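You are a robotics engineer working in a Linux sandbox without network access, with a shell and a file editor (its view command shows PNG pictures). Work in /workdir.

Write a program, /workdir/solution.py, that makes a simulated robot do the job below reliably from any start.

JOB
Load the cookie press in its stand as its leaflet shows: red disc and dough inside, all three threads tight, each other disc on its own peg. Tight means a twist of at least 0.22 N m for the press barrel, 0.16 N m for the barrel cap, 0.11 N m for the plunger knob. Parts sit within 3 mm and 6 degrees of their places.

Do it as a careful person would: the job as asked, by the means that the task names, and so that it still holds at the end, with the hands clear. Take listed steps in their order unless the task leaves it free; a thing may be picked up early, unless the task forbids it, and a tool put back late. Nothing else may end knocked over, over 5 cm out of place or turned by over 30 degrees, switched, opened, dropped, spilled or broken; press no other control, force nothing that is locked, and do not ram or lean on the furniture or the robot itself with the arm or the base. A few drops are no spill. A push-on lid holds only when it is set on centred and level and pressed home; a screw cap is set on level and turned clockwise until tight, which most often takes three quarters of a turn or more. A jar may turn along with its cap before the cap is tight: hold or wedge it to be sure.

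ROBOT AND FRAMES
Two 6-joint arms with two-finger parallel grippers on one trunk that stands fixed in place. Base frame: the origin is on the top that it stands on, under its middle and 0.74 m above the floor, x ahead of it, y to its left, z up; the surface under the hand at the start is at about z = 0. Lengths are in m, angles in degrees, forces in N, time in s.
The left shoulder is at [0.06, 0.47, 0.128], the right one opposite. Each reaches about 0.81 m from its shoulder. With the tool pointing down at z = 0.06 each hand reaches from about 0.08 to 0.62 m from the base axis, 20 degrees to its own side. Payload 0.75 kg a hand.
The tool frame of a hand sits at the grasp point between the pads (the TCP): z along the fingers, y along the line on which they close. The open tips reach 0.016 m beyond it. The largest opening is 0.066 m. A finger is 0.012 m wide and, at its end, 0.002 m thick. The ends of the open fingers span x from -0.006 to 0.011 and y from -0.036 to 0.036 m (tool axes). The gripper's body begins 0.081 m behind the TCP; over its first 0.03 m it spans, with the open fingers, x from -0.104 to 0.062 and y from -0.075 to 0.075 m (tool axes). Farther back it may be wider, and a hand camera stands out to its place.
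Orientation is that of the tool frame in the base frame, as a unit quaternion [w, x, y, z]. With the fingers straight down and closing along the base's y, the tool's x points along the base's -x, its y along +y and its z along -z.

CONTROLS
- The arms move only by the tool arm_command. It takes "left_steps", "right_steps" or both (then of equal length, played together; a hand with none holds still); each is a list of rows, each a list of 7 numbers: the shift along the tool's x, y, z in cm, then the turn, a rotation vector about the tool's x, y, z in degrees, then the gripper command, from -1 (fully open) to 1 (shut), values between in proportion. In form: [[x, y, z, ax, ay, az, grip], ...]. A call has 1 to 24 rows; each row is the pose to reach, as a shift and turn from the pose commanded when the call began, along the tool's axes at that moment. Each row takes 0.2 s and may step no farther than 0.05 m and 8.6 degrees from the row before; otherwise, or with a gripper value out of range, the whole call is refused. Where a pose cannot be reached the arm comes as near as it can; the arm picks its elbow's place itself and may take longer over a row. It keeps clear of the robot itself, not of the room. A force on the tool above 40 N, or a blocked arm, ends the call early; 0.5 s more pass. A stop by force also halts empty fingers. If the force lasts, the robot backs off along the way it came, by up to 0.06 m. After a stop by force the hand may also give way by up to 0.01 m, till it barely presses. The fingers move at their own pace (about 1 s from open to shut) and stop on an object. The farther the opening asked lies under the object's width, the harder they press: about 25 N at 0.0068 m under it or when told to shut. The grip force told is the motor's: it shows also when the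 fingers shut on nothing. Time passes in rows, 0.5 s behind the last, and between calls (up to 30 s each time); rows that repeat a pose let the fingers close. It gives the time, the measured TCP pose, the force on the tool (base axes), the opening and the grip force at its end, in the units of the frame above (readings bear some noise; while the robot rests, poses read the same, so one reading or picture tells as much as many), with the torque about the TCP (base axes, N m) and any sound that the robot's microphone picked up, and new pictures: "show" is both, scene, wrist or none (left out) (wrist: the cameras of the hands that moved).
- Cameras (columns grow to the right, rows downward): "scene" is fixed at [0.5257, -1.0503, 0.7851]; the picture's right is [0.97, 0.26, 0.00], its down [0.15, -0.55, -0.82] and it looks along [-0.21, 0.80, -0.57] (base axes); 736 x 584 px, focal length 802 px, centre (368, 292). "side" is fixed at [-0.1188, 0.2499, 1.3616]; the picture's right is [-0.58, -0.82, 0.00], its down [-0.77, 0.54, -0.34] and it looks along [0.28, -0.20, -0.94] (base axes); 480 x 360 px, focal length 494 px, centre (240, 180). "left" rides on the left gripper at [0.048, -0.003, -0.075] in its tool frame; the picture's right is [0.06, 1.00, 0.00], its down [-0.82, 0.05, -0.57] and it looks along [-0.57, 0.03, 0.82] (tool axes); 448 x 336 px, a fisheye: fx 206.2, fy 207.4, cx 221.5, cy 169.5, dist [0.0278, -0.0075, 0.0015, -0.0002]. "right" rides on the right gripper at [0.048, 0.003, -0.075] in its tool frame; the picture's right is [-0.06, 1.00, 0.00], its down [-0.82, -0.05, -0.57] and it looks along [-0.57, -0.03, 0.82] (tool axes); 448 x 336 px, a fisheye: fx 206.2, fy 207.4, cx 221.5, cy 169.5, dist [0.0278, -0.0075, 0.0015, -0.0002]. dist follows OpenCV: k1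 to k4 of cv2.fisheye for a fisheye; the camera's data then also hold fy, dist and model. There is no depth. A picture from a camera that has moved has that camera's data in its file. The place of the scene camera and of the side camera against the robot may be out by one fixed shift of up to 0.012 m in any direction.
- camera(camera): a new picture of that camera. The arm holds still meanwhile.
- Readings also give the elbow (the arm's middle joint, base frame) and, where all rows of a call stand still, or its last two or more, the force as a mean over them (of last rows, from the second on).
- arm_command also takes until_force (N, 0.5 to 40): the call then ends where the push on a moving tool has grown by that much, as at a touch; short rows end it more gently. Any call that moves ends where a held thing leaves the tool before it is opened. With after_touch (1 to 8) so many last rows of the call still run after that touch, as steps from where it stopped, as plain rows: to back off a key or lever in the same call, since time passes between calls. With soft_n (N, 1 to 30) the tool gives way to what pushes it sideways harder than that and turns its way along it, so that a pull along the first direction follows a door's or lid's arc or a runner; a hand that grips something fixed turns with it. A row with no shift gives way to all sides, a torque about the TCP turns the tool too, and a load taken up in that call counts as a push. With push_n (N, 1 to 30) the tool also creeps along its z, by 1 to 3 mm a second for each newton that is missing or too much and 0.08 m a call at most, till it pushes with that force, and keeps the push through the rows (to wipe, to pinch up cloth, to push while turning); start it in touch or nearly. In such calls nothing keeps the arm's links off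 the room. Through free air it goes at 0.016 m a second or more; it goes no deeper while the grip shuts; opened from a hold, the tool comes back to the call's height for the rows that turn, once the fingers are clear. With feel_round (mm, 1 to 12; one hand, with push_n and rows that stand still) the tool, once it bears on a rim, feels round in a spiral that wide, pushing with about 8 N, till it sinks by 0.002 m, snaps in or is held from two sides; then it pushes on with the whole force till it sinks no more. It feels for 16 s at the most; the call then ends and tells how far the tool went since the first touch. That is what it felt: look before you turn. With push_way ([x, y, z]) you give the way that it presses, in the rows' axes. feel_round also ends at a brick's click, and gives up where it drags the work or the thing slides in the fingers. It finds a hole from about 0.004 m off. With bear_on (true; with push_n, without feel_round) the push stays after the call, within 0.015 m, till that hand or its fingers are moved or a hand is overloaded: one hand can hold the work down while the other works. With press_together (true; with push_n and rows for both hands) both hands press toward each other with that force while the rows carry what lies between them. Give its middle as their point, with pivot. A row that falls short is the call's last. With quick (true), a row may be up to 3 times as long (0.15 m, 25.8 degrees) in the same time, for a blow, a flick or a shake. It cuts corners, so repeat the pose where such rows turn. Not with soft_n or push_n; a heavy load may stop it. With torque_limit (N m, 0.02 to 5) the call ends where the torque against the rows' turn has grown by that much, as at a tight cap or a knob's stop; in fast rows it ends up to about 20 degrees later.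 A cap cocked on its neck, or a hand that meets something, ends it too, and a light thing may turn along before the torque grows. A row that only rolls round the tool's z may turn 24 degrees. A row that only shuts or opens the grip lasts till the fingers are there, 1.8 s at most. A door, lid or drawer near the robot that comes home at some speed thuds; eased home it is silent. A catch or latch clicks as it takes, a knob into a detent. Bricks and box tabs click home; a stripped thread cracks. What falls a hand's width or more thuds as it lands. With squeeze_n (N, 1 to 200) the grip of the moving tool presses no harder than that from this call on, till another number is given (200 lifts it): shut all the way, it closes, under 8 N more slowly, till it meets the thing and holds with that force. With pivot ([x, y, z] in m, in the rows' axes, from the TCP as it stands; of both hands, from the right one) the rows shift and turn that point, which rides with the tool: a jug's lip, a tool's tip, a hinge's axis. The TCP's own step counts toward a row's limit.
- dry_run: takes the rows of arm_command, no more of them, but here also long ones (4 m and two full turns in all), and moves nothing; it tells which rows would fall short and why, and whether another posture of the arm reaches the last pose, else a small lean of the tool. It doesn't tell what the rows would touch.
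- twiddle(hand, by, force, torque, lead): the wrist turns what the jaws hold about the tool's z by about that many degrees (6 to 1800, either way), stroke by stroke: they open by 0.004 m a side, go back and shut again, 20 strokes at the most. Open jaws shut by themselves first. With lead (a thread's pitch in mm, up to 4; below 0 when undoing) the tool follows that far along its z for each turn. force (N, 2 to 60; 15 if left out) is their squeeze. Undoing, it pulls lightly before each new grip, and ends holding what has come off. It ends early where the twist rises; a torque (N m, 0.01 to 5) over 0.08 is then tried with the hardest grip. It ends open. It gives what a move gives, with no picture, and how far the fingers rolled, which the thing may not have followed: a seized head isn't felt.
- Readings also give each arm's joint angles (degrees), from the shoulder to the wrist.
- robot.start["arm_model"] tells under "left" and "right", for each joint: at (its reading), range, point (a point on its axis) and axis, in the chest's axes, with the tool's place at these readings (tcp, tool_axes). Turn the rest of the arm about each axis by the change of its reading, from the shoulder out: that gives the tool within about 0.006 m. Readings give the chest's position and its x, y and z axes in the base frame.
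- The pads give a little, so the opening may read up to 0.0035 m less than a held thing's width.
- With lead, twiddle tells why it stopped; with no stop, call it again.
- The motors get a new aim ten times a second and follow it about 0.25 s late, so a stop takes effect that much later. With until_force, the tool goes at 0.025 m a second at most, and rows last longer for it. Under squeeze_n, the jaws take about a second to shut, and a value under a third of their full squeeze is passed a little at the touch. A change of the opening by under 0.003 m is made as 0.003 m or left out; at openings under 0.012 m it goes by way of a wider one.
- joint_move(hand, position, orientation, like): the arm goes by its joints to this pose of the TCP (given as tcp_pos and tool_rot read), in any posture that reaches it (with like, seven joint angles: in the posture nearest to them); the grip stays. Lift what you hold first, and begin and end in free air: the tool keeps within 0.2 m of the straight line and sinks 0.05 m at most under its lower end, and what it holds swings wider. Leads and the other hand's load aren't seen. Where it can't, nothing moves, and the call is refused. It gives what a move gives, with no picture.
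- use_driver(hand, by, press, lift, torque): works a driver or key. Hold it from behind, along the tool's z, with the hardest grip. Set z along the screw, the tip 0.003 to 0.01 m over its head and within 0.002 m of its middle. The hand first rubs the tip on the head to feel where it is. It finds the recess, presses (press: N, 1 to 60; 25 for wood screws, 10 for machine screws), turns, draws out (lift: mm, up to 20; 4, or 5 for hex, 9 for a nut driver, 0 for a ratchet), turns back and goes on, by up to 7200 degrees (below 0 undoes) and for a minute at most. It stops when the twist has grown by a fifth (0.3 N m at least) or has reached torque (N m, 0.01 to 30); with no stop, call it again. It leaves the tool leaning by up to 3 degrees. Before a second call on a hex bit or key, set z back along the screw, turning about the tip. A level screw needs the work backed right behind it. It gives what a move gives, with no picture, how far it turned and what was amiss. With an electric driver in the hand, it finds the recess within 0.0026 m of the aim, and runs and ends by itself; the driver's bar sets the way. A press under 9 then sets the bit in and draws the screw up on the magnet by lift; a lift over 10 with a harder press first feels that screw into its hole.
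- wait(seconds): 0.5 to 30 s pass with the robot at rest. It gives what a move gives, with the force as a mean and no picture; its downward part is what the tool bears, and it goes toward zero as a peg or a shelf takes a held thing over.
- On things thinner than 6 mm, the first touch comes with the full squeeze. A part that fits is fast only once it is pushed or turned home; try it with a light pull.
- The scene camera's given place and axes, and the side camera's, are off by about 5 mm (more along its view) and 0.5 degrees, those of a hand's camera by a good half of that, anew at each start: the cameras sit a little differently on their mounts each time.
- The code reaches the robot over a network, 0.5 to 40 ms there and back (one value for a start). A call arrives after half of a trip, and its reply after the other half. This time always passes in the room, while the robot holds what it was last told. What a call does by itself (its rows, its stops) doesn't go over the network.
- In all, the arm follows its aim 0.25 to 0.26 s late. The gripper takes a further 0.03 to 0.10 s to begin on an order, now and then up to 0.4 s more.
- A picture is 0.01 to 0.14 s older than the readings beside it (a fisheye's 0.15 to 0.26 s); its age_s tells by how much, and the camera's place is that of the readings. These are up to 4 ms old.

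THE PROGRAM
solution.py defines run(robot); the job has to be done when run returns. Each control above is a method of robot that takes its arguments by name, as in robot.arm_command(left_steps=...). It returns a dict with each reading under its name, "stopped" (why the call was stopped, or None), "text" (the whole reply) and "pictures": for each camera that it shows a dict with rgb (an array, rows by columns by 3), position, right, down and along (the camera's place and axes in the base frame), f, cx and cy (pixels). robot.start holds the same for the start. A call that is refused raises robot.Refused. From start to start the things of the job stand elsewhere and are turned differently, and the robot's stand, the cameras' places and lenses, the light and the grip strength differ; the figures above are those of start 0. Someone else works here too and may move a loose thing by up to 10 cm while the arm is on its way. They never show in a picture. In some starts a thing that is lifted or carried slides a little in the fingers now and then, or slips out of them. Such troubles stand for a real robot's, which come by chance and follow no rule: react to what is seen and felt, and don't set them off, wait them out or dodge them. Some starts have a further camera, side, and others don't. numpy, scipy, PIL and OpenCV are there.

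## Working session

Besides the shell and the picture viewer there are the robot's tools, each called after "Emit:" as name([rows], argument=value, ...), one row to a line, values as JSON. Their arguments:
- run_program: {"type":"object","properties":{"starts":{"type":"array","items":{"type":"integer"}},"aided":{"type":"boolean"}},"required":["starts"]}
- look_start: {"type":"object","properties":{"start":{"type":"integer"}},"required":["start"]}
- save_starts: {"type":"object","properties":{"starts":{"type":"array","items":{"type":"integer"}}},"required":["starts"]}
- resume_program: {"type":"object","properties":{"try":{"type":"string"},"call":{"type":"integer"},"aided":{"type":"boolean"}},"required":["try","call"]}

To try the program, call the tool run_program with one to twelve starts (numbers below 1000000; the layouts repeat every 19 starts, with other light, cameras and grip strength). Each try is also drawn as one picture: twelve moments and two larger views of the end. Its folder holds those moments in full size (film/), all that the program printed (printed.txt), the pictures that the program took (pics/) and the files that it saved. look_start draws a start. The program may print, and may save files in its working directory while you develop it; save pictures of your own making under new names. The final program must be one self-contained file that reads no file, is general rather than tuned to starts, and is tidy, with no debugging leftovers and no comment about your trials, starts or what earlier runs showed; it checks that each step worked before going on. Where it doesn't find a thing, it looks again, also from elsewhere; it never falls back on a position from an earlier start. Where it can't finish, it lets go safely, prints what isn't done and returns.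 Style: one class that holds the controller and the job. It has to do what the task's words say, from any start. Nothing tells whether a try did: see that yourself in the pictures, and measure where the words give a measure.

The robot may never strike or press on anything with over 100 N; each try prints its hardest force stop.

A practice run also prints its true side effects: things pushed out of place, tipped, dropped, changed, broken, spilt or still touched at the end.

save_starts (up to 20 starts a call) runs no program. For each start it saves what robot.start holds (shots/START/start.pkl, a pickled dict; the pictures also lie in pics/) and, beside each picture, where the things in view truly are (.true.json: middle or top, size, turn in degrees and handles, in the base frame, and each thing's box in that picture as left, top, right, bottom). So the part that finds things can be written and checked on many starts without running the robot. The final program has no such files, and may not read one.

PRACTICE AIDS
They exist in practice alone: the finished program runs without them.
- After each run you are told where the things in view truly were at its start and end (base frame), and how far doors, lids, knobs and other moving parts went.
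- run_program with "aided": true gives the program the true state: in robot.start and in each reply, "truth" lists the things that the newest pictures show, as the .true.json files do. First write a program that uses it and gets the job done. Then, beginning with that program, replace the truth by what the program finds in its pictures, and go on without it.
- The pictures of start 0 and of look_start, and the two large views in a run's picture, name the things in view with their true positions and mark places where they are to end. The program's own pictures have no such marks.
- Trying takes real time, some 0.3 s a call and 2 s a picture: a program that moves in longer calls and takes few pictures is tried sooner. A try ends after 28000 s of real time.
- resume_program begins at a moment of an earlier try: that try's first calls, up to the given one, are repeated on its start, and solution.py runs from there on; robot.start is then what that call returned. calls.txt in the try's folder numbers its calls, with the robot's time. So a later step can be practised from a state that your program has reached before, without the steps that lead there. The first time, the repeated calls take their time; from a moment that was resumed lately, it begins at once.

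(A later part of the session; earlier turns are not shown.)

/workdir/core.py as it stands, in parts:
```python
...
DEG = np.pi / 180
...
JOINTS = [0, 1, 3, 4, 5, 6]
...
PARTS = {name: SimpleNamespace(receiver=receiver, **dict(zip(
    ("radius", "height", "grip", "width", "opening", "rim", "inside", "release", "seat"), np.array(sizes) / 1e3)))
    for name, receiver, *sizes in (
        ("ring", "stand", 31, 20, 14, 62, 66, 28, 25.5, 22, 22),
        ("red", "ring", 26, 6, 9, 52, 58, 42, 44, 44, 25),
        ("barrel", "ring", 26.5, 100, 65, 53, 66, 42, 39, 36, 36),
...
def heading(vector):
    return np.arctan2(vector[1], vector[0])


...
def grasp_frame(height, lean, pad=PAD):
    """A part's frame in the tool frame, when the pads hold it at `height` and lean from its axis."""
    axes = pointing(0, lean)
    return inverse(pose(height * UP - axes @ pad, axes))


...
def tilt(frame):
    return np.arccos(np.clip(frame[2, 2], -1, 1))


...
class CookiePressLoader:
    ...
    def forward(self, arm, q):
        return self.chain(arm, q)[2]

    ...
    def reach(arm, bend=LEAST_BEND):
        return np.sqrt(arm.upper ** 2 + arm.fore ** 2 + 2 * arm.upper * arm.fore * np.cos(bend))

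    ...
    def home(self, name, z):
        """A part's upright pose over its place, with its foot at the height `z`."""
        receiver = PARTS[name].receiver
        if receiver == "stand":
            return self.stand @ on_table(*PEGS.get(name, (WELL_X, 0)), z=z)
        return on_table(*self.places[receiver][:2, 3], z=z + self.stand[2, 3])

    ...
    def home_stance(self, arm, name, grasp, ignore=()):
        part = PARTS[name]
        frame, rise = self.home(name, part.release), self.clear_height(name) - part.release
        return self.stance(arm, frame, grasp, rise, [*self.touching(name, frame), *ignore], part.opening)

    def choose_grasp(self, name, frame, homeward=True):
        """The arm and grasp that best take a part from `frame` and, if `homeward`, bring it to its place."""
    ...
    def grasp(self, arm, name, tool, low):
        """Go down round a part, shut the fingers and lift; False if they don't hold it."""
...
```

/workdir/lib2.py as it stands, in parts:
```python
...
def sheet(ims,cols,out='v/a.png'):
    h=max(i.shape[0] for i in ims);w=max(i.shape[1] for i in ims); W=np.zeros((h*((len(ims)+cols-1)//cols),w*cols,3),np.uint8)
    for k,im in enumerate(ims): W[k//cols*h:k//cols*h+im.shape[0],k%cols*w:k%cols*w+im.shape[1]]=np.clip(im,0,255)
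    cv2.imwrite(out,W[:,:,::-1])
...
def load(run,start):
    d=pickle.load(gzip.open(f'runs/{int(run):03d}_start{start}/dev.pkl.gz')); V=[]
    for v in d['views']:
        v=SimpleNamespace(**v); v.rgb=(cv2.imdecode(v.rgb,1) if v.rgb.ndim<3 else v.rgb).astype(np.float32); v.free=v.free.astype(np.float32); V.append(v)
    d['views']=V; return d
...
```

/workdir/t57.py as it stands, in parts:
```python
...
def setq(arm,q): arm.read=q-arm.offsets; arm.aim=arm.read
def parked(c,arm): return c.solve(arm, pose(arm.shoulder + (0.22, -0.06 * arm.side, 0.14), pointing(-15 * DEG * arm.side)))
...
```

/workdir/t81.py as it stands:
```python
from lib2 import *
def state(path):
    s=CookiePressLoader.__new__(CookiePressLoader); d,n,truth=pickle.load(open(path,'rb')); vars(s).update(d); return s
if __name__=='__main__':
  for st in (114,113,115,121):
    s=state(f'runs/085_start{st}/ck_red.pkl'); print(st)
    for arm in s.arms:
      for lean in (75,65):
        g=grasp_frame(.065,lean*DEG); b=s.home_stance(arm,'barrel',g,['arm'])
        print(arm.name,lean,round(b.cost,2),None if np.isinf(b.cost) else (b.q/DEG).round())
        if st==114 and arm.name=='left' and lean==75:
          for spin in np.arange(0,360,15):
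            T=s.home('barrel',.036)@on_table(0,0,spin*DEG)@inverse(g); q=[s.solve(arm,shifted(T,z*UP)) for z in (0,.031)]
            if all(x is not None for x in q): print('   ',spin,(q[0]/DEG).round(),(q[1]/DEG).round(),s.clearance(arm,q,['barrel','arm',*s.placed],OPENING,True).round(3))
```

Emit:
run_program(starts=[140,134,142,143], aided=true)

```text
start 140: the program ran to its end; ended at 1060 s after 829 calls; force stops 0; side effects: none; picture: runs/092_start140/film.png
truly, at the start (base frame, m): press stand middle [0.373, 0.019, 0.028], turned -170.0 degrees; nose ring middle [0.271, 0.182, 0.01], turned -169.0 degrees; blue disc middle [0.236, -0.232, 0.016], turned -84.0 degrees; red disc middle [0.31, -0.224, 0.016], turned -84.0 degrees; green disc middle [0.383, -0.216, 0.016], turned -84.0 degrees; yellow disc middle [0.457, -0.207, 0.016], turned -84.0 degrees; chilled dough log middle [0.249, 0.329, 0.034], turned -88.0 degrees; press plunger middle [0.485, 0.272, 0.045], turned -108.0 degrees; press barrel middle [0.137, -0.009, 0.026], turned -109.0 degrees; barrel cap middle [0.457, 0.16, 0.009], turned 68.0 degrees; plunger knob middle [0.4, -0.107, 0.016], turned -96.0 degrees; ribbed drainer middle [0.347, -0.22, 0.007], turned -84.0 degrees; press leaflet middle [0.618, 0.012, 0.133], turned -89.0 degrees; white saucer middle [0.249, 0.329, 0.007], turned -88.0 degrees; cake pillar middle [0.357, -0.53, 0.05], turned -90.0 degrees; sugar bee middle [0.305, -0.53, 0.038], turned 0.0 degrees
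truly, at the end (base frame, m): press stand middle [0.373, 0.02, 0.028], turned -170.0 degrees; nose ring middle [0.488, -0.017, 0.059], turned 17.0 degrees; blue disc middle [0.236, -0.232, 0.016], turned -84.0 degrees; red disc middle [0.491, -0.019, 0.06], turned -174.0 degrees; green disc middle [0.383, -0.216, 0.016], turned -84.0 degrees; yellow disc middle [0.457, -0.207, 0.016], turned -84.0 degrees; chilled dough log middle [0.21, 0.003, 0.022], turned -68.0 degrees; press plunger middle [0.485, 0.272, 0.045], turned -108.0 degrees; press barrel middle [0.455, 0.019, 0.054], turned -142.0 degrees; barrel cap middle [0.457, 0.16, 0.009], turned 68.0 degrees; plunger knob middle [0.4, -0.107, 0.016], turned -96.0 degrees; sugar bee middle [0.253, -0.53, 0.038], turned 0.0 degrees; sugar bee middle [0.305, -0.53, 0.038], turned 0.0 degrees; cake pillar middle [0.357, -0.53, 0.05], turned -90.0 degrees; sugar bee middle [0.253, -0.585, 0.038], turned 0.0 degrees; sugar bee middle [0.305, -0.585, 0.038], turned 0.0 degrees
Trying again: the ring part does not sit in its place.
Trying again: the right hand cannot bring the red part to its place.
Trying again: the barrel part does not sit in its place.
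Trying again: the barrel part does not sit in its place.
Trying again: the barrel part does not sit in its place.
Trying again: the barrel part does not sit in its place.
Trying again: the barrel part slipped from the fingers.
Trying again: no hand can get at the barrel part.
Trying again: no hand can get at the barrel part.
Giving up: no hand can get at the barrel part.
Not done: put the barrel part, put the plunger part, put the cap part, screw the cap part, put the knob part, screw the knob part, put the blue part, 
  TRUTH ring [-38.8  56.4] z22 t96 y17 | red [-41.4  58.9] z31 t96 y-174 | dough [231.5 -11.6] z-8 t90 y-68
real 885 calls 829 t 1060.3

start 134: the program ran to its end; ended at 1699 s after 1307 calls; force stops 0; side effects: none; picture: runs/092_start134/film.png
truly, at the start (base frame, m): press stand middle [0.296, -0.085, 0.028], turned -144.0 degrees; nose ring middle [0.125, 0.127, 0.01], turned -96.0 degrees; blue disc middle [0.233, -0.29, 0.016], turned -97.0 degrees; red disc middle [0.306, -0.299, 0.016], turned -97.0 degrees; green disc middle [0.379, -0.309, 0.016], turned -97.0 degrees; yellow disc middle [0.453, -0.318, 0.016], turned -97.0 degrees; chilled dough log middle [0.228, 0.275, 0.034], turned -99.0 degrees; press plunger middle [0.484, -0.033, 0.045], turned 63.0 degrees; press barrel middle [0.449, 0.154, 0.026], turned 11.0 degrees; barrel cap middle [0.248, 0.104, 0.009], turned -51.0 degrees; plunger knob middle [0.489, -0.16, 0.016], turned -69.0 degrees; ribbed drainer middle [0.343, -0.304, 0.007], turned -97.0 degrees; white saucer middle [0.228, 0.275, 0.007], turned -99.0 degrees; cake pillar middle [0.357, -0.58, 0.05], turned -90.0 degrees; sugar bee middle [0.305, -0.58, 0.038], turned 0.0 degrees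; press leaflet middle [0.634, -0.03, 0.133], turned -90.0 degrees
truly, at the end (base frame, m): press stand middle [0.3, -0.088, 0.028], turned -146.0 degrees; nose ring middle [0.355, -0.05, 0.032], turned -78.0 degrees; blue disc middle [0.308, -0.123, 0.041], turned 161.0 degrees; red disc middle [0.355, -0.049, 0.028], turned -65.0 degrees; green disc middle [0.273, -0.07, 0.041], turned 31.0 degrees; yellow disc middle [0.238, -0.13, 0.041], turned -49.0 degrees; chilled dough log middle [0.357, -0.052, 0.061], turned 64.0 degrees; press plunger middle [0.356, -0.05, 0.135], turned -128.0 degrees; press barrel middle [0.355, -0.05, 0.081], turned -60.0 degrees; barrel cap middle [0.355, -0.05, 0.128], turned 97.0 degrees; plunger knob middle [0.356, -0.05, 0.184], turned 116.0 degrees; sugar bee middle [0.305, -0.58, 0.038], turned 0.0 degrees; sugar bee middle [0.253, -0.58, 0.038], turned 0.0 degrees; cake pillar middle [0.357, -0.58, 0.05], turned -90.0 degrees; ribbed drainer middle [0.343, -0.304, 0.007], turned -97.0 degrees; white saucer middle [0.228, 0.275, 0.007], turned -99.0 degrees
Trying again: the barrel's thread did not catch, so its other end goes down.
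The cookie press is loaded.
  TRUTH ring [ 1.2 -0.7] z22 t0 y-78 | red [ 0.6 -1.6] z25 t0 y-65 | barrel [ 1.2 -0.7] z31 t0 y-60 | dough [0.6 2. ] z31 t0 y64 | plunger [ 0.3 -0.2] z90 t0 y-128 | cap [ 1.2 -0.7] z119 t0 y97 | knob [ 0.3 -0.2] z169 t0 y116 | blue [0.9 1.5] z38 t0 y161 | green [0.3 2. ] z38 t0 y31 | yellow [-1.1  0.1] z38 t0 y-49
real 1712 calls 1296 t 1698.9

start 142: the program ran to its end; ended at 1687 s after 1326 calls; force stops 0; side effects: none; picture: runs/092_start142/film.png
truly, at the start (base frame, m): press stand middle [0.308, -0.083, 0.028], turned -95.0 degrees; nose ring middle [0.163, -0.12, 0.01], turned -177.0 degrees; blue disc middle [0.246, -0.367, 0.016], turned -79.0 degrees; red disc middle [0.319, -0.353, 0.016], turned -79.0 degrees; green disc middle [0.391, -0.338, 0.016], turned -79.0 degrees; yellow disc middle [0.464, -0.324, 0.016], turned -79.0 degrees; chilled dough log middle [0.394, 0.237, 0.034], turned -84.0 degrees; press plunger middle [0.496, 0.046, 0.045], turned -8.0 degrees; press barrel middle [0.126, 0.003, 0.026], turned 122.0 degrees; barrel cap middle [0.531, 0.239, 0.009], turned -85.0 degrees; plunger knob middle [0.44, -0.025, 0.016], turned -101.0 degrees; ribbed drainer middle [0.355, -0.345, 0.007], turned -79.0 degrees; white saucer middle [0.394, 0.237, 0.007], turned -84.0 degrees; press leaflet middle [0.634, -0.03, 0.133], turned -90.0 degrees; cake pillar middle [0.357, -0.58, 0.05], turned -90.0 degrees; sugar bee middle [0.305, -0.58, 0.038], turned 0.0 degrees
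truly, at the end (base frame, m): press stand middle [0.307, -0.077, 0.028], turned -95.0 degrees; nose ring middle [0.314, -0.009, 0.032], turned 158.0 degrees; blue disc middle [0.338, -0.091, 0.041], turned -137.0 degrees; red disc middle [0.312, -0.009, 0.028], turned -50.0 degrees; green disc middle [0.276, -0.085, 0.041], turned 112.0 degrees; yellow disc middle [0.301, -0.153, 0.041], turned -39.0 degrees; chilled dough log middle [0.315, -0.007, 0.061], turned -131.0 degrees; press plunger middle [0.313, -0.009, 0.136], turned 160.0 degrees; press barrel middle [0.314, -0.009, 0.081], turned -85.0 degrees; barrel cap middle [0.314, -0.009, 0.128], turned 46.0 degrees; plunger knob middle [0.313, -0.009, 0.185], turned 103.0 degrees; sugar bee middle [0.305, -0.58, 0.038], turned 0.0 degrees; sugar bee middle [0.253, -0.58, 0.038], turned 0.0 degrees; ribbed drainer middle [0.355, -0.345, 0.007], turned -79.0 degrees; cake pillar middle [0.357, -0.58, 0.05], turned -90.0 degrees; sugar bee middle [0.305, -0.635, 0.038], turned 0.0 degrees
Trying again: the barrel's thread did not catch, so its other end goes down.
Trying again: the blue part slipped from the fingers.
The cookie press is loaded.
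  TRUTH ring [-0.4  1. ] z22 t0 y158 | red [-0.2 -0.9] z25 t0 y-50 | barrel [-0.4  1. ] z31 t0 y-85 | dough [-2.4  1.9] z31 t0 y-131 | plunger [-0.3  0.1] z91 t0 y160 | cap [-0.4  1. ] z119 t0 y46 | knob [-0.3  0.1] z169 t0 y103 | blue [-0.8  0.1] z38 t0 y-137 | green [-1.3  1.8] z38 t0 y112 | yellow [0.2 0.6] z38 t0 y-39
real 1773 calls 1322 t 1687.5

start 143: the program ran to its end; ended at 1397 s after 1096 calls; force stops 0; side effects: none; picture: runs/092_start143/film.png
truly, at the start (base frame, m): press stand middle [0.167, -0.076, 0.028], turned -93.0 degrees; nose ring middle [0.151, 0.126, 0.01], turned 83.0 degrees; blue disc middle [0.115, -0.25, 0.016], turned -100.0 degrees; red disc middle [0.188, -0.263, 0.016], turned -100.0 degrees; green disc middle [0.26, -0.277, 0.016], turned -100.0 degrees; yellow disc middle [0.333, -0.29, 0.016], turned -100.0 degrees; chilled dough log middle [0.2, 0.245, 0.034], turned -106.0 degrees; press plunger middle [0.3, -0.167, 0.045], turned 164.0 degrees; press barrel middle [0.393, 0.234, 0.026], turned -15.0 degrees; barrel cap middle [0.361, -0.078, 0.009], turned -6.0 degrees; plunger knob middle [0.365, 0.133, 0.016], turned -128.0 degrees; ribbed drainer middle [0.224, -0.27, 0.007], turned -100.0 degrees; press leaflet middle [0.584, -0.03, 0.133], turned -90.0 degrees; white saucer middle [0.2, 0.245, 0.007], turned -106.0 degrees
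truly, at the end (base frame, m): press stand middle [0.168, -0.083, 0.028], turned -93.0 degrees; nose ring middle [0.171, -0.014, 0.032], turned 60.0 degrees; blue disc middle [0.199, -0.098, 0.041], turned 90.0 degrees; red disc middle [0.172, -0.015, 0.028], turned -63.0 degrees; green disc middle [0.135, -0.094, 0.041], turned 91.0 degrees; yellow disc middle [0.164, -0.157, 0.041], turned -59.0 degrees; chilled dough log middle [0.17, -0.015, 0.061], turned -137.0 degrees; press plunger middle [0.17, -0.014, 0.136], turned -19.0 degrees; press barrel middle [0.171, -0.014, 0.081], turned -94.0 degrees; barrel cap middle [0.171, -0.014, 0.128], turned -169.0 degrees; plunger knob middle [0.17, -0.014, 0.185], turned 37.0 degrees; cake pillar middle [0.307, -0.58, 0.05], turned -90.0 degrees; sugar bee middle [0.255, -0.58, 0.038], turned 0.0 degrees; sugar bee middle [0.203, -0.58, 0.038], turned 0.0 degrees; ribbed drainer middle [0.224, -0.27, 0.007], turned -100.0 degrees; cake pillar middle [0.307, -0.635, 0.05], turned -90.0 degrees
The cookie press is loaded.
  TRUTH ring [-1.1 -0.6] z22 t0 y60 | red [-0.1  0.4] z25 t0 y-63 | barrel [-1.1 -0.6] z31 t0 y-94 | dough [-0.  -1.6] z31 t0 y-137 | plunger [-1.  -1.6] z91 t0 y-19 | cap [-1.1 -0.6] z119 t0 y-169 | knob [-1.  -1.6] z169 t0 y37 | blue [ 1.4 -0.3] z38 t0 y90 | green [ 0.7 -0.4] z38 t0 y91 | yellow [-1.9 -0.1] z38 t0 y-59
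real 1478 calls 1095 t 1396.5
```

```bash
cd /workdir; grep -v "stops so far" runs/092_start140/log.txt | grep -v "\] sight\|\] stand\|moved?" | cut -c1-210 | head -120
```

```text
== checkpoint cal call 75 t=76.7
 survey ring:6 red:4 barrel:3 dough:6 plunger:10 cap:8 knob:6 blue:3 green:7 yellow:6
== checkpoint survey call 119 t=112.6
 plan ring 0.03 left lean 0
   [143] INSPECT ring True 0.91 views 3 guess err [-3.8  5.3  0. ] err [-4.3  5.6 -0.3] tilt 1 0
 plan ring 0.03 left lean 0
   [155] grasp ring True gap 61.0
   [157] held ring 0.66/159 0.35/143 change [-0.1  0.2 -0.2] 0.9 err [-3.7  6.5  1.5] foot 54.5 tilt 0.7 0 F [0.5, -0.1, -1.3]
   [168] held ring 0.69/156 0.31/142 change [-0.4 -0.3  2.2] 1.9 err [-1.1  7.1 -1.3] foot 39.7 tilt 1.7 0 F [0.6, -0.8, -1.5]
   [176] held ring 0.76/156 0.30/137 change [ 0.3 -0.1 -2.4] 7.1 err [-2.3  6.3 -1.6] foot 24.5 tilt 7.7 8 F [0.5, -1.3, 11.2]
   FOOT ring 24.3 true [0.021, 0.052] tilt 8 rel [0. 0. 0.] ring 0.021 8
   [182] seated? ring False 0.65/153[-2.1  0.6  7. ]t1.3 0.90/155[-0.7 -1.4  5.4]t5.0
   [185] seated? ring False 0.47/152[ 0.1 -2.5  4.4]t0.8 0.90/152[-0.3 -3.4  4.7]t6.6
Trying again: the ring part does not sit in its place.
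   REVIEW []
 plan ring 0.07 left lean 0
   [208] grasp ring True gap 60.2
   [210] held ring 0.67/156 0.34/146 change [ 0.8 -0.2 -1.1] 1.2 err [-1.6  7.1  0.7] foot 82.8 tilt 7.9 8 F [-2.8, 2.0, -1.3]
   [221] held ring 0.76/155 0.29/141 change [-0.2 -0.1  1.9] 1.3 err [-2.1  6.9 -1. ] foot 37.0 tilt 1.0 1 F [4.5, -5.7, -1.0]
   [225] held ring 0.75/155 0.40/137 change [-0.   0.1 -1.2] 1.4 err [-2.   7.   0.2] foot 22.2 tilt 1.4 1 F [-3.0, 4.0, 0.8]
   FOOT ring 22.9 true [0.022, 0.043] tilt 1 rel [0. 0. 0.] ring 0.022 1
   [231] seated? ring True 0.84/152[-1.  -0.1  1.2]t0.2 0.85/152[-1.2  0.1  1.3]t0.5
  TRUTH ring [-0.1 -0.2] z22 t0 y163
== checkpoint ring call 232 t=267.4
 plan red 0.89 right lean 15
   [248] grasp red True gap 51.0
   [250] held red 1.00/64 1.00/53 change [-0.1 -0.   0.1] 0.8 err [ 2.1  5.4 -0.5] foot 58.5 tilt 0.9 0 F [0.0, 0.7, -0.2]
Trying again: the right hand cannot bring the red part to its place.
   [259] SET DOWN red tilt 0 0 err [0. 2. 0.]
   REVIEW ['ring']
 plan red 0.26 left lean 0
   [282] grasp red True gap 50.5
   [284] held red 1.00/61 1.00/52 change [ 0.5 -0.1 -0.1] 0.2 err [0.2 3.9 1.4] foot 48.4 tilt 0.6 1 F [-1.9, 5.2, -0.3]
   [295] held red 0.91/156 1.00/51 change [-0.3  0.  -1.2] 1.8 err [-1.6  7.1  0.6] foot 55.6 tilt 1.9 1 F [3.2, -4.2, -0.4]
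   OFFSET [1.3 0.7] foot 55.7 grasp [ 4.6 -0.2 16.1] F [3.2, -4.2, -0.4]
   [302] held red 0.87/52 1.00/51 change [-0.3  0.1  0.1] 1.2 err [-1.8  7.1  0. ] foot 41.0 tilt 1.1 2 F [3.9, -3.1, 2.3]
   OFFSET [ 0.5 -0.7] foot 41.1 grasp [ 4.5 -0.1 16.2] F [3.9, -3.1, 2.3]
   [308] held red 1.00/49 1.00/51 change [-0.5  0.2  0.9] 5.4 err [-1.7  7.1 -0.8] foot 40.2 tilt 5.8 5 F [-2.7, 3.4, 2.8]
   OFFSET [-0.1 -0.5] foot 40.3 grasp [ 4.8  0.2 17. ] F [-2.7, 3.4, 2.8]
   FOOT red 40.3 true [0.037, 0.05] tilt 5 rel [-1. -1. 12.] ring 0.022 0
   [314] seated? ring True 0.71/152[-0.5 -0.2  0.2]t0.4 0.70/152[-1.   0.3  0.4]t1.3
   [317] seated? red True red [-0.2 -1.2] z25 t0 y-11
  TRUTH ring [-0.1 -0.2] z22 t0 y164 | red [-0.2 -1.2] z25 t0 y-11
== checkpoint red call 318 t=372.4
 plan barrel 0.4 left lean 75
   [338] grasp barrel True gap 51.8
   [340] held barrel 1.00/80 1.00/74 change [ 0.2 -0.3 -0.3] 0.4 err [-0.8  3.6  2.5] foot 99.6 tilt 90.2 91 F [-0.1, -1.6, -1.4]
   [351] held barrel 0.72/159 1.00/75 change [-1.6  0.4  1.9] 0.0 err [-2.1  7.6 -0.9] foot 55.1 tilt 0.1 0 F [0.1, -0.3, 0.1]
   [361] held barrel 0.00/0 0.97/74 change [-1.7  0.1 -0.8] 1.8 err [-2.5  7.2 -1.6] foot 34.4 tilt 0.5 0 F [-2.8, 2.8, 9.8]
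   FOOT barrel 34.6 true [0.035, 0.136] tilt 0 rel [ 0.  0. 54.] ring 0.022 0
   [366] caught? True 1.00/76 1.00/76 0.22/76 [34.9, 34.7, 45.2] barrel [-0.9  1. ] z35 t0 y126
   [373] seated? barrel True 1.00/69[-0.2 -0.2 -0.5]t0.0 1.00/69[-0.2 -0.3 -0.8]t0.2
  TRUTH ring [-1.1 -0. ] z22 t0 y163 | red [-1.2 -1. ] z25 t0 y-13 | barrel [-1.1 -0. ] z36 t0 y126
== checkpoint barrel call 374 t=448.1
 plan screw barrel 6.25 left lean 22 stroke 90 holder [  37.   57.   54.   70.   70. -105.] lean 65
   HOLDER miss [-0.4  0.2 -0.2]
   [408] stroke 90 False wind run Fz -1.1 Mz 0.07 gf 23.1 22.8 hold [ 0.  2. -1.]  TRUTH barrel [-1.2 -1. ] z35 t0 y35 | ring [-1.2 -1. ] z22 t0 y162
   [421] stroke 89 False wind run Fz 1.1 Mz 0.07 gf 22.7 22.8 hold [-0.  2. -1.]  TRUTH barrel [-1.1 -0. ] z34 t0 y-55 | ring [-1.1 -0. ] z22 t0 y162
   [435] stroke 90 False wind run Fz 1.4 Mz 0.06 gf 23.2 22.7 hold [-0.  3. -2.]  TRUTH barrel [-0.1 -0.2] z33 t0 y-145 | ring [-0.1 -0.2] z22 t0 y163
   [451] stroke 90 False wind run Fz -4.0 Mz 0.07 gf 23.0 22.7 hold [-0.  2. -2.]  TRUTH barrel [-0.1 -0.2] z32 t0 y124 | ring [-0.1 -0.2] z22 t0 y163
   [468] stroke 90 False wind run Fz -0.7 Mz 0.06 gf 22.2 22.8 hold [-0.  2. -3.]  TRUTH barrel [0.1 0.8] z32 t0 y34 | ring [0.1 0.8] z22 t0 y164
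   [484] stroke 78 False wind run Fz 2.8 Mz 0.04 gf 23.1 22.8 hold [-1.  2. -2.]  TRUTH barrel [0.1 0.8] z31 t0 y-44 | ring [0.1 0.8] z22 t0 y164
   wind barrel True M [5, 12, 43, 41] H [6, 12, 38, 36] F [0, 1]
   [500] stroke 13 True wind wind Fz 1.3 Mz 0.41 gf 23.3 22.6 hold [-1.  2.  0.]  TRUTH barrel [-0.2 -1.2] z31 t0 y-55 | ring [-0.2 -1.2] z22 t0 y162
   [514] seated? barrel True 0.99/68[-0.8  0.4 -0.8]t0.1 0.99/68[-0.6  0.1 -1.7]t0.4
  TRUTH ring [-0.2 -1.2] z22 t0 y161 | red [-1.2 -1. ] z25 t0 y-15 | barrel [-0.2 -1.2] z31 t0 y-55
== checkpoint barrel_tight call 515 t=648.2
 plan dough 0.74 left lean 15
   [530] grasp dough True gap 37.8
   [532] held dough 0.97/75 1.00/58 change [ 0.8 -0.3 -1.7] 1.0 err [-6.2  5.2  1.1] foot 60.1 tilt 0.8 0 F [0.0, 0.1, -3.0]
   [543] held dough 0.36/64 0.42/63 change [ 0.4  0.2 -0.2] 0.5 err [-1.5  8.8  0.8] foot 142.8 tilt 0.5 1 F [4.0, -5.2, 1.0]
   [549] held dough 0.33/63 0.43/62 change [ 0.2 -0.  -0.2] 0.2 err [-2.1  8.1  1.1] foot 119.1 tilt 0.3 1 F [3.5, -4.4, 1.1]
   FOOT dough 119.2 true [0.118, 0.179] tilt 1 rel [  1.   1. 116.] ring 0.022 0
   [559] seated? dough False dough [-16.9  42.4] z23 t90 y34
   [562] seated? dough True dough [-16.9  42.4] z23 t90 y34
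   [565] seated? barrel False 0.35/72[-1.9 -3.6 13.2]t0.2 0.45/78[ -8.3 -14.    7.7]t13.1
   [568] seated? barrel False 0.18/69[-0.2 -0.3 -0.5]t0.0 0.33/76[-8.7  8.9  5.8]t12.4
Trying again: the barrel part does not sit in its place.
   REVIEW ['ring', 'red', 'dough']
   [574] seated? barrel False 0.12/68[-0.4 -0.3 -0.3]t0.1 0.42/72[ -6.  -15.7   7.7]t11.8
   [579] seated? barrel False 0.25/71[ 0.7 -1.5  8.4]t0.3 0.30/76[-7.4  9.4  4.4]t9.9
   [595] INSPECT barrel True 0.98 views 3 guess err [  7.1  -8.  -27.5] err [-1.   7.9 -0. ] tilt 90 90
 plan barrel 2.7 left lean 65
   [613] grasp barrel True gap 51.0
   [615] held barrel 1.00/80 1.00/73 change [ 0.5 -0.6  0. ] 0.4 err [0.5 7.5 0. ] foot 125.4 tilt 89.3 90 F [0.9, -0.8, -3.6]
   [626] held barrel 0.77/22 1.00/73 change [-0.3  0.2 -0.2] 0.1 err [-0.8  7.9 -0.6] foot 51.4 tilt 0.4 179 F [0.0, -0.7, 0.1]
   [632] held barrel 0.82/82 1.00/74 change [-0.3 -0.2  0.2] 0.1 err [-1.3  8.1 -0.6] foot 24.4 tilt 0.3 179 F [0.0, 0.9, -1.7]
   FOOT barrel 24.6 true [0.024, 0.126] tilt 179 rel [  1.   0. -49.] ring 0.113 179
   [640] seated? barrel False 1.00/68[-0.7 -0.6 -8.9]t0.1 0.99/68[-1.2 -0.  -6.7]t0.9
   [643] seated? barrel False 1.00/68[-1.1 -0.8 -8.3]t0.1 1.00/68[-1.2 -0.6 -8.2]t0.3
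Trying again: the barrel part does not sit in its place.
   REVIEW ['ring', 'red', 'dough']
 plan barrel 0.82 left lean 75
   [656] grasp barrel True gap 51.0
   [658] held barrel 1.00/68 1.00/76 change [ 0.1 -0.1 -0.3] 0.1 err [-1.3  8.1 -0.2] foot 103.8 tilt 0.6 180 F [0.2, -1.0, -2.7]
   [669] held barrel 0.85/29 1.00/76 change [0.3 0.2 0.3] 0.1 err [-2.   7.1 -1.5] foot 47.5 tilt 0.2 180 F [0.7, 0.4, 0.0]
   [680] held barrel 0.71/13 1.00/76 change [-0.3 -0.2 -0.1] 0.1 err [-1.8  7.3 -0.7] foot 33.3 tilt 0.9 179 F [0.0, -0.6, -1.2]
   FOOT barrel 33.4 true [0.034, 0.135] tilt 179 rel [  0.  -1. -49.] ring 0.122 179
   [688] seated? barrel False 0.99/68[ -1.3   2.5 -10.2]t0.1 0.99/68[ -1.2   2.1 -11.4]t0.6
   [691] seated? barrel False 1.00/68[-1.9  2.5 -8.5]t0.2 1.00/68[-1.7  2.2 -8.8]t0.4
Trying again: the barrel part does not sit in its place.
   REVIEW ['ring', 'red', 'dough']
 plan barrel 0.73 left lean 75
   [705] grasp barrel True gap 51.3
   [707] held barrel 1.00/68 1.00/76 change [0.6 0.2 0.3] 0.4 err [-1.9  7.7 -0.5] foot 104.5 tilt 0.5 180 F [0.6, -0.2, -4.3]
   [718] held barrel 0.94/28 1.00/76 change [-0.1 -0.2  0.2] 0.2 err [-2.5  6.8 -0.9] foot 48.1 tilt 0.2 179 F [0.9, -0.6, 0.0]
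   [727] held barrel 0.97/16 1.00/76 change [ 0.2 -0.   0.4] 0.1 err [-2.2  6.5 -1. ] foot 32.0 tilt 0.9 179 F [0.9, -0.7, -0.7]
   FOOT barrel 32.2 true [0.032, 0.134] tilt 179 rel [  1.   0. -49.] ring 0.121 179
   [735] seated? barrel False 1.00/68[ 0.1  0.2 -8.9]t0.2 0.99/68[-0.5  0.6 -7. ]t0.8
   [738] seated? barrel False 1.00/68[-0.4  0.  -7.8]t0.1 1.00/67[-0.8  0.  -6.8]t0.4
Trying again: the barrel part does not sit in its place.
   REVIEW ['ring', 'red', 'dough']
 plan barrel 0.8 left lean 75
   [755 arm_command t=972.5] stopped in row 6 (left hand): the held thing left the tool; the commanded pose is now the measured one
Trying again: the barrel part slipped from the fingers.
   REVIEW ['ring', 'red', 'dough']
   [762] seated? barrel False 0.39/68[0.2 1.2 3.1]t0.2 0.52/80[-6.8  5.2  4.8]t11.4
   [767] seated? barrel False 0.29/70[ 1.3 -2.6 10. ]t0.4 0.45/72[ -0.1 -13.3   6. ]t17.0
   [783] INSPECT barrel False 0.29 views 3 guess err [ 21. -71.  -4.] err [ 53.  -28.4 -30.4] tilt 69 96
   [793] INSPECT barrel False 0.29 views 3 guess err [-47. -55.  -4.] err [-13.5  -8.8 -13. ] tilt 98 96
```

View /workdir/runs/092_start140/film.png

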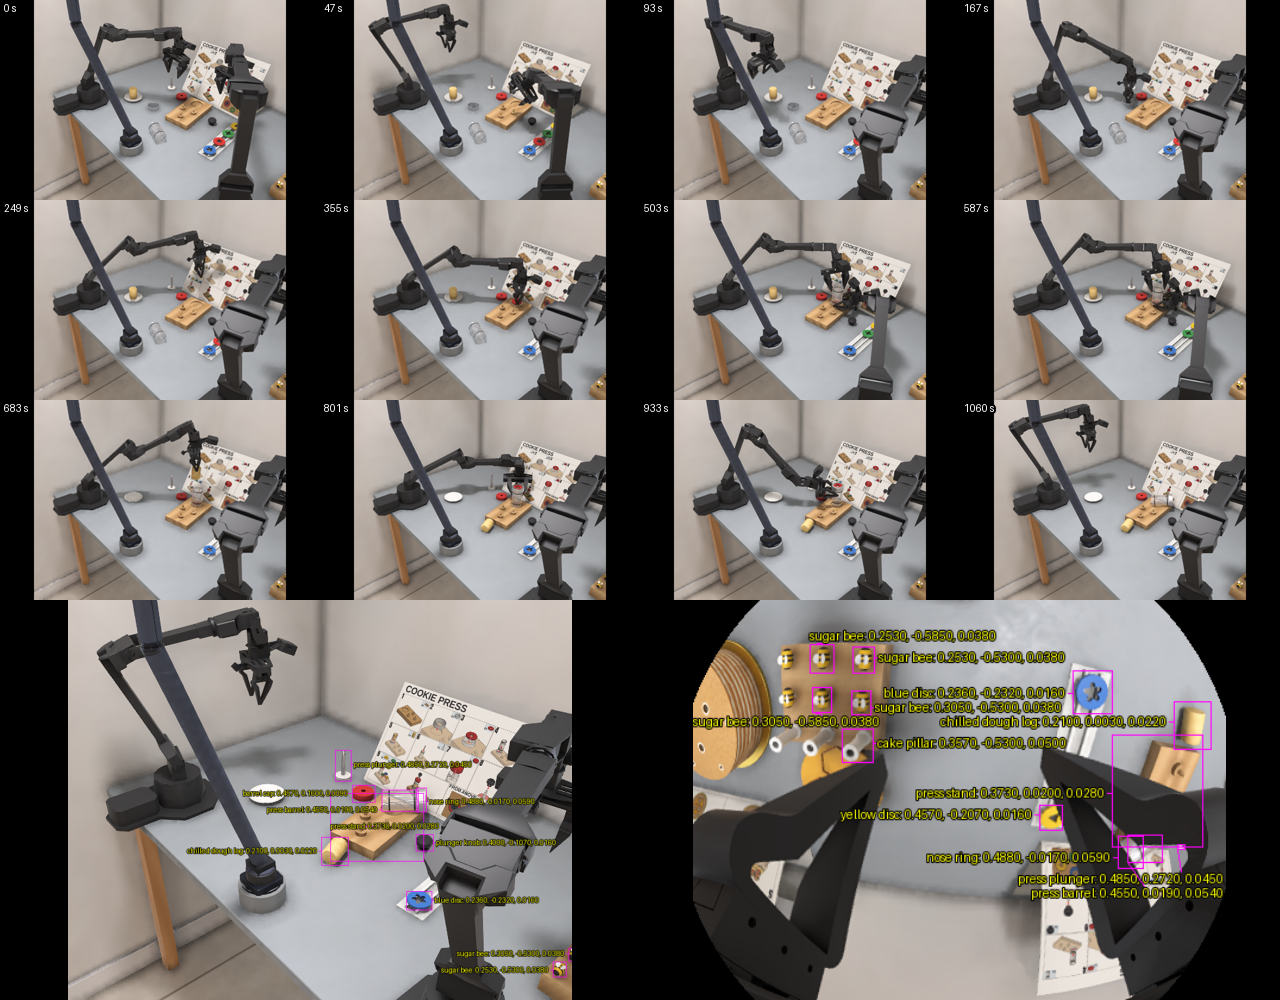

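```bash
cd /workdir && python3 - <<'E'
from lib2 import *
from t81 import state
d=load(92,140); c=state('runs/092_start140/ck_barrel_tight.pkl'); a=c.arms[0]
print('offsets',[(x.offsets/DEG).round(1) for x in c.arms],'limits',(a.limits/DEG).round(0).T,'crank',a.crank/DEG,'reach',c.reach(a),c.reach(a,0),a.upper,a.fore,a.hand)
print('leaflet',c.leaflet[:3,3],heading(c.leaflet[:,0])/DEG,'well',c.home('ring',0)[:3,3])
for n,name,k,o in d['log'][536:562]:
    if name=='camera': continue
    q=np.array(o['left_joint angles'])[JOINTS]*DEG*a.sign+a.offsets; T=c.forward(a,q)
    print(n,name,len(k.get('left_steps',[])),(T[:3,3]*1e3).round(1),'lean',round(180-tilt(T)/DEG,1),(q/DEG).round(1),'bend',round((q[2]-a.crank)/DEG,1),o['left_wrist_force'],o['left_finger_gap'],o['stopped'],[l for l in o['text'].split('\n') if 'reach' in l or 'sound' in l or 'heard' in l])
V=[v for v in d['views'] if 540<=v.n<=566]
sheet([v.rgb[::-1,::-1] for v in V],3)
E
```

```text
offsets [array([-0. ,  0.6, -0.1,  2.6,  2.3,  0.3]), array([ 0.6,  0.1, -0.3,  1.1, -1.5,  5.3])] limits [[-175. -104.    2. -175. -105. -175.]
 [ 175.   70.  178.  175.  126.  175.]] crank 11.219125771998007 reach 0.6040125706313488 0.605880119500302 0.30588966965231107 0.29999044984799095 0.19972596225829037
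leaflet [0.52 0.02 0.  ] 1.9861498882721893 well [ 0.44  0.04 -0.  ]
538 arm_command 5 [499.2 110.5 252. ] lean 15.4 [-38.8  43.3  19.1  -1.4 102.3   5.7] bend 7.9 [-0.2, -0.6, -2.6] 0.0378 None []
539 joint_move 0 [425.8  43.1 246.2] lean 13.3 [-49.7  42.6  21.3   0.9 102.8  -3.3] bend 10.1 [3.3, -5.3, 0.6] 0.0378 None []
540 arm_command 3 [443.2  37.3 212.3] lean 13.8 [-48.8  42.5  28.6   1.   95.1  -3.7] bend 17.4 [4.3, -5.9, 0.8] 0.0378 None []
541 arm_command 3 [440.9  38.4 201.6] lean 13.7 [-48.9  39.9  35.5   1.   90.9  -3.6] bend 24.3 [4.4, -5.9, 1.3] 0.0378 None []
542 wait 0 [441.3  38.4 202.7] lean 13.9 [-48.9  39.8  35.5   1.1  90.8  -3.6] bend 24.3 [4.0, -5.2, 1.0] 0.0378 None []
544 arm_command 3 [440.9  36.8 195.3] lean 13.8 [-48.9  39.6  37.3   0.7  89.3  -3.8] bend 26.1 [4.7, -5.3, 0.6] 0.0378 None []
545 arm_command 6 [440.9  37.2 196.3] lean 13.7 [-48.7  39.7  36.9   0.2  89.7  -3.3] bend 25.7 [4.7, -5.4, 0.7] 0.0378 None []
546 arm_command 6 [441.   37.2 196.8] lean 13.9 [-48.9  39.5  37.2   0.8  89.4  -3.3] bend 26.0 [4.6, -5.6, 1.4] 0.0378 None []
547 arm_command 10 [441.7  38.4 178.8] lean 14.0 [-48.7  37.9  43.6   0.6  84.5  -3.7] bend 32.4 [4.1, -4.8, 1.0] 0.0378 None []
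548 wait 0 [441.6  38.6 178.2] lean 13.9 [-48.7  37.9  43.7   0.6  84.5  -3.7] bend 32.5 [3.5, -4.4, 1.1] 0.0378 None []
551 arm_command 6 [439.8  40.  157.1] lean 14.1 [-48.7  36.3  50.6   0.5  79.   -3.7] bend 39.4 [3.3, -4.0, -0.4] 0.0378 None []
552 arm_command 2 [439.9  39.9 155.5] lean 14.1 [-48.7  36.3  50.9   0.5  78.7  -3.7] bend 39.7 [3.9, -3.4, 0.5] 0.0378 None []
553 arm_command 4 [439.4  40.  155.4] lean 14.1 [-48.7  36.2  51.1   0.4  78.6  -3.7] bend 39.9 [4.2, -4.2, 0.3] 0.0559 None []
554 arm_command 5 [439.8  41.1 191.7] lean 14.0 [-48.6  37.5  41.8   0.4  86.7  -3.6] bend 30.6 [-3.7, 3.8, -1.9] 0.0559 None []
555 arm_command 2 [439.9  41.  210.9] lean 14.1 [-48.6  39.2  35.    0.4  91.7  -3.7] bend 23.8 [-3.0, 3.3, -2.2] 0.0559 None []
556 joint_move 0 [396.1  86.4 210.5] lean 30.0 [-48.7  10.2  85.4  -0.2  54.4   0.4] bend 74.2 [2.5, -3.5, 0.6] 0.0559 None []
557 arm_command 4 [398.8  88.2 160.8] lean 29.9 [-48.4  12.   92.5  -0.   45.6   0.1] bend 81.3 [0.1, -0.6, 0.6] 0.0559 None []
558 wait 0 [398.8  88.2 160.8] lean 29.9 [-48.4  12.   92.5  -0.   45.6   0.1] bend 81.3 [-1.0, -0.9, 0.8] 0.0559 None []
560 joint_move 0 [372.7  37.4 159. ] lean 30.1 [-63.9  26.2  71.3  28.7  71.  -71.7] bend 60.1 [-1.4, 2.9, -0.7] 0.0559 None []
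561 wait 0 [373.   37.5 158.3] lean 30.2 [-63.9  26.3  71.3  28.8  71.  -71.7] bend 60.1 [-0.8, 3.9, 0.3] 0.0559 None []
```

View /workdir/v/a.png

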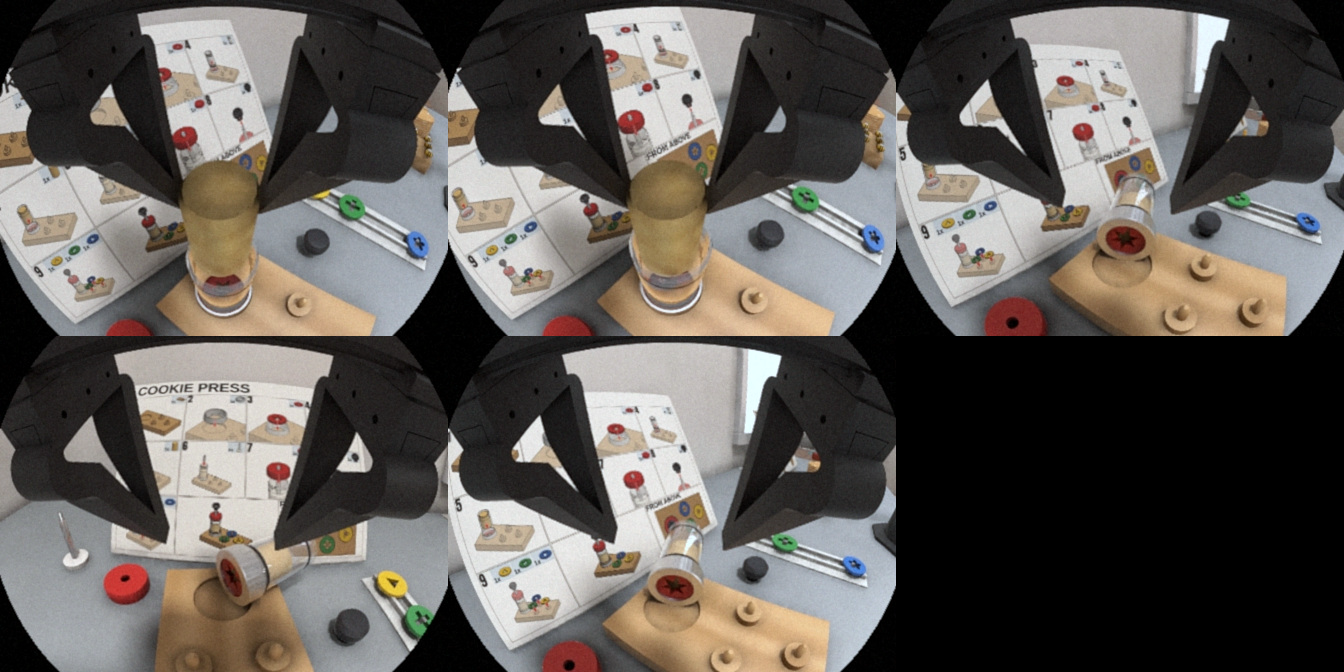

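```bash
cd /workdir && sed -n 549,559p runs/092_start140/calls.txt; python3 - <<'E'
from lib2 import *
d=load(92,140)
calls=[(name,k) for n,name,k,o in d['log'][552:557]]
open('solution.py','w').write(f'''CALLS={calls!r}
def tell(robot,tag):
    o=robot.camera(camera='scene')
    print(tag,o.get('t'),[(t['name'][:12],t['centre'],t['tilt']) for t in o['truth'] if t['name'] in ('press barrel','nose ring','chilled dough log','red disc')])
def run(robot):
    print(robot.start['t'],robot.start['left_finger_gap'])
    tell(robot,'begin')
    for name,k in CALLS:
        o=getattr(robot,name)(**k); print(o['left_tcp_pos'],o['left_finger_gap'],o['left_wrist_force']); tell(robot,name)
''')
print([o.get('t') for n,name,k,o in d['log'][548:559]])
E
python3 -c "import solution"
```

```text
549 694.9 s camera
550 695.1 s camera
551 696.9 s arm_command
552 697.8 s arm_command
553 699.6 s arm_command
554 701.1 s arm_command
555 702.2 s arm_command
556 703.9 s joint_move
557 705.2 s arm_command
558 706.2 s wait
559 706.3 s camera
[None, None, 696.9, 697.8, 699.6, 701.1, 702.2, 703.9, 705.2, 706.2, None]
```

Emit:
resume_program(try="092_start140", call=552, aided=true)

```text
start 140: the program ran to its end; ended at 705 s after 11 calls; force stops 0; side effects: none; picture: runs/093_start140/film.png
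truly, at the start (base frame, m): press stand middle [0.373, 0.019, 0.028], turned -170.0 degrees; nose ring middle [0.271, 0.182, 0.01], turned -169.0 degrees; blue disc middle [0.236, -0.232, 0.016], turned -84.0 degrees; red disc middle [0.31, -0.224, 0.016], turned -84.0 degrees; green disc middle [0.383, -0.216, 0.016], turned -84.0 degrees; yellow disc middle [0.457, -0.207, 0.016], turned -84.0 degrees; chilled dough log middle [0.249, 0.329, 0.034], turned -88.0 degrees; press plunger middle [0.485, 0.272, 0.045], turned -108.0 degrees; press barrel middle [0.137, -0.009, 0.026], turned -109.0 degrees; barrel cap middle [0.457, 0.16, 0.009], turned 68.0 degrees; plunger knob middle [0.4, -0.107, 0.016], turned -96.0 degrees; ribbed drainer middle [0.347, -0.22, 0.007], turned -84.0 degrees; press leaflet middle [0.618, 0.012, 0.133], turned -89.0 degrees; white saucer middle [0.249, 0.329, 0.007], turned -88.0 degrees; cake pillar middle [0.357, -0.53, 0.05], turned -90.0 degrees; sugar bee middle [0.305, -0.53, 0.038], turned 0.0 degrees
truly, at the end (base frame, m): press stand middle [0.373, 0.02, 0.028], turned -170.0 degrees; nose ring middle [0.448, 0.017, 0.054], turned -146.0 degrees; blue disc middle [0.236, -0.232, 0.016], turned -84.0 degrees; red disc middle [0.446, 0.021, 0.054], turned 34.0 degrees; green disc middle [0.383, -0.216, 0.016], turned -84.0 degrees; yellow disc middle [0.457, -0.207, 0.016], turned -84.0 degrees; chilled dough log middle [0.464, -0.007, 0.052], turned 34.0 degrees; press plunger middle [0.485, 0.272, 0.045], turned -108.0 degrees; press barrel middle [0.476, -0.023, 0.054], turned 34.0 degrees; barrel cap middle [0.457, 0.16, 0.009], turned 68.0 degrees; plunger knob middle [0.4, -0.107, 0.016], turned -96.0 degrees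; press leaflet middle [0.619, 0.012, 0.133], turned -89.0 degrees; sugar bee middle [0.253, -0.53, 0.038], turned 0.0 degrees; sugar bee middle [0.305, -0.53, 0.038], turned 0.0 degrees; cake pillar middle [0.357, -0.53, 0.05], turned -90.0 degrees; sugar bee middle [0.253, -0.585, 0.038], turned 0.0 degrees
697.8 0.0378
begin None [('nose ring', [0.44, 0.032, 0.032], 0), ('red disc', [0.441, 0.032, 0.028], 0), ('chilled doug', [0.44, 0.034, 0.125], 1), ('press barrel', [0.44, 0.032, 0.081], 0)]
[0.4382, 0.0291, 0.1628] 0.0559 [4.4, -4.0, 0.4]
arm_command None [('nose ring', [0.448, 0.017, 0.054], 90), ('red disc', [0.446, 0.021, 0.054], 90), ('chilled doug', [0.464, -0.007, 0.052], 90), ('press barrel', [0.476, -0.023, 0.054], 90)]
[0.4377, 0.03, 0.1997] 0.0559 [-2.8, 3.6, -1.9]
arm_command None [('nose ring', [0.448, 0.017, 0.054], 90), ('red disc', [0.446, 0.021, 0.054], 90), ('chilled doug', [0.464, -0.007, 0.052], 90), ('press barrel', [0.476, -0.023, 0.054], 90)]
[0.4378, 0.0303, 0.2175] 0.0559 [-2.6, 4.2, -1.8]
arm_command None [('nose ring', [0.448, 0.017, 0.054], 90), ('red disc', [0.446, 0.021, 0.054], 90), ('chilled doug', [0.464, -0.007, 0.052], 90), ('press barrel', [0.476, -0.023, 0.054], 90)]
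[0.3955, 0.0771, 0.2193] 0.0559 [3.1, -2.9, 0.5]
joint_move None [('nose ring', [0.448, 0.017, 0.054], 90), ('red disc', [0.446, 0.021, 0.054], 90), ('chilled doug', [0.464, -0.007, 0.052], 90), ('press barrel', [0.476, -0.023, 0.054], 90)]
[0.398, 0.0796, 0.1688] 0.0559 [-0.8, 0.0, 1.1]
arm_command None [('nose ring', [0.448, 0.017, 0.054], 90), ('red disc', [0.446, 0.021, 0.054], 90), ('chilled doug', [0.464, -0.007, 0.052], 90), ('press barrel', [0.476, -0.023, 0.054], 90)]
```

```bash
cd /workdir && python3 - <<'E'
from lib2 import *
from t81 import state
from t57 import why,setq,parked
c=state('runs/092_start140/ck_barrel_tight.pkl')
for a in c.arms: setq(a,parked(c,a)); a.gap=.066
for name in ('red','dough','plunger','cap','knob'):
    if name!='red':
        p=c.choose_grasp(name,c.places[name]); print(name,'plan',round(p.cost,2),p.arm.name,round(np.arctan2(-p.grasp[0,2],-p.grasp[2,2])/DEG))
    else: keep=dict(c.places),list(c.placed); del c.places['barrel']; c.placed=['ring']
    for a in c.arms:
        print('  ',a.name,[(l,round(c.home_stance(a,name,grasp_frame(PARTS[name].grip,l*DEG),['arm']).cost,2)) for l in(0,5,10,12,14,15,16,18,20,25,27,30,33,36,40,45,50,58)].__str__().replace('np.float64','').replace('), (',' ').replace(', ',':').replace('(','').replace(')',''))
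    if name=='red': c.places,c.placed=keep
    else: c.places[name]=c.home(name,PARTS[name].seat); c.placed.append(name)
E
```

```text
   left [0:0.07 5:0.02 10:0.03 12:0.03 14:0.03 15:0.04 16:0.04 18:0.04 20:0.05 25:0.06 27:0.07 30:0.08 33:0.1 36:0.13 40:0.72 45:1.06 50:1.14 58:1.25]
   right [0:inf 5:inf 10:inf 12:inf 14:inf 15:0.34 16:0.14 18:0.07 20:0.07 25:0.1 27:0.11 30:0.12 33:0.15 36:0.18 40:0.24 45:0.83 50:1.09 58:1.24]
dough plan 0.74 left 15
   left [0:inf 5:inf 10:inf 12:inf 14:0.08 15:0.03 16:0.03 18:0.04 20:0.04 25:0.05 27:0.06 30:0.07 33:0.08 36:0.09 40:0.11 45:0.16 50:0.86 58:1.24]
   right [0:inf 5:inf 10:inf 12:inf 14:inf 15:inf 16:inf 18:inf 20:inf 25:inf 27:inf 30:0.1 33:0.12 36:0.14 40:0.17 45:0.22 50:0.31 58:1.15]
plunger plan 0.78 left 15
   left [0:inf 5:inf 10:inf 12:inf 14:inf 15:0.31 16:0.12 18:0.04 20:0.04 25:0.05 27:0.06 30:0.06 33:0.07 36:0.09 40:0.11 45:0.15 50:0.73 58:1.23]
   right [0:inf 5:inf 10:inf 12:inf 14:inf 15:inf 16:inf 18:inf 20:inf 25:inf 27:inf 30:0.31 33:0.11 36:0.13 40:0.16 45:0.21 50:0.3 58:1.1]
cap plan 0.57 left 15
   left [0:inf 5:inf 10:inf 12:inf 14:0.26 15:0.08 16:0.04 18:0.04 20:0.04 25:0.05 27:0.06 30:0.07 33:0.08 36:0.09 40:0.12 45:0.31 50:0.93 58:1.25]
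   right [0:inf 5:inf 10:inf 12:inf 14:inf 15:inf 16:inf 18:inf 20:inf 25:inf 27:inf 30:0.11 33:0.12 36:0.14 40:0.17 45:0.24 50:0.56 58:1.21]
knob plan 0.3 left 30
   left [0:inf 5:inf 10:inf 12:inf 14:inf 15:inf 16:0.19 18:0.04 20:0.04 25:0.05 27:0.05 30:0.06 33:0.07 36:0.08 40:0.09 45:0.12 50:0.17 58:1.06]
   right [0:inf 5:inf 10:inf 12:inf 14:inf 15:inf 16:inf 18:inf 20:inf 25:inf 27:inf 30:0.39 33:0.11 36:0.12 40:0.14 45:0.18 50:0.24 58:0.93]
```

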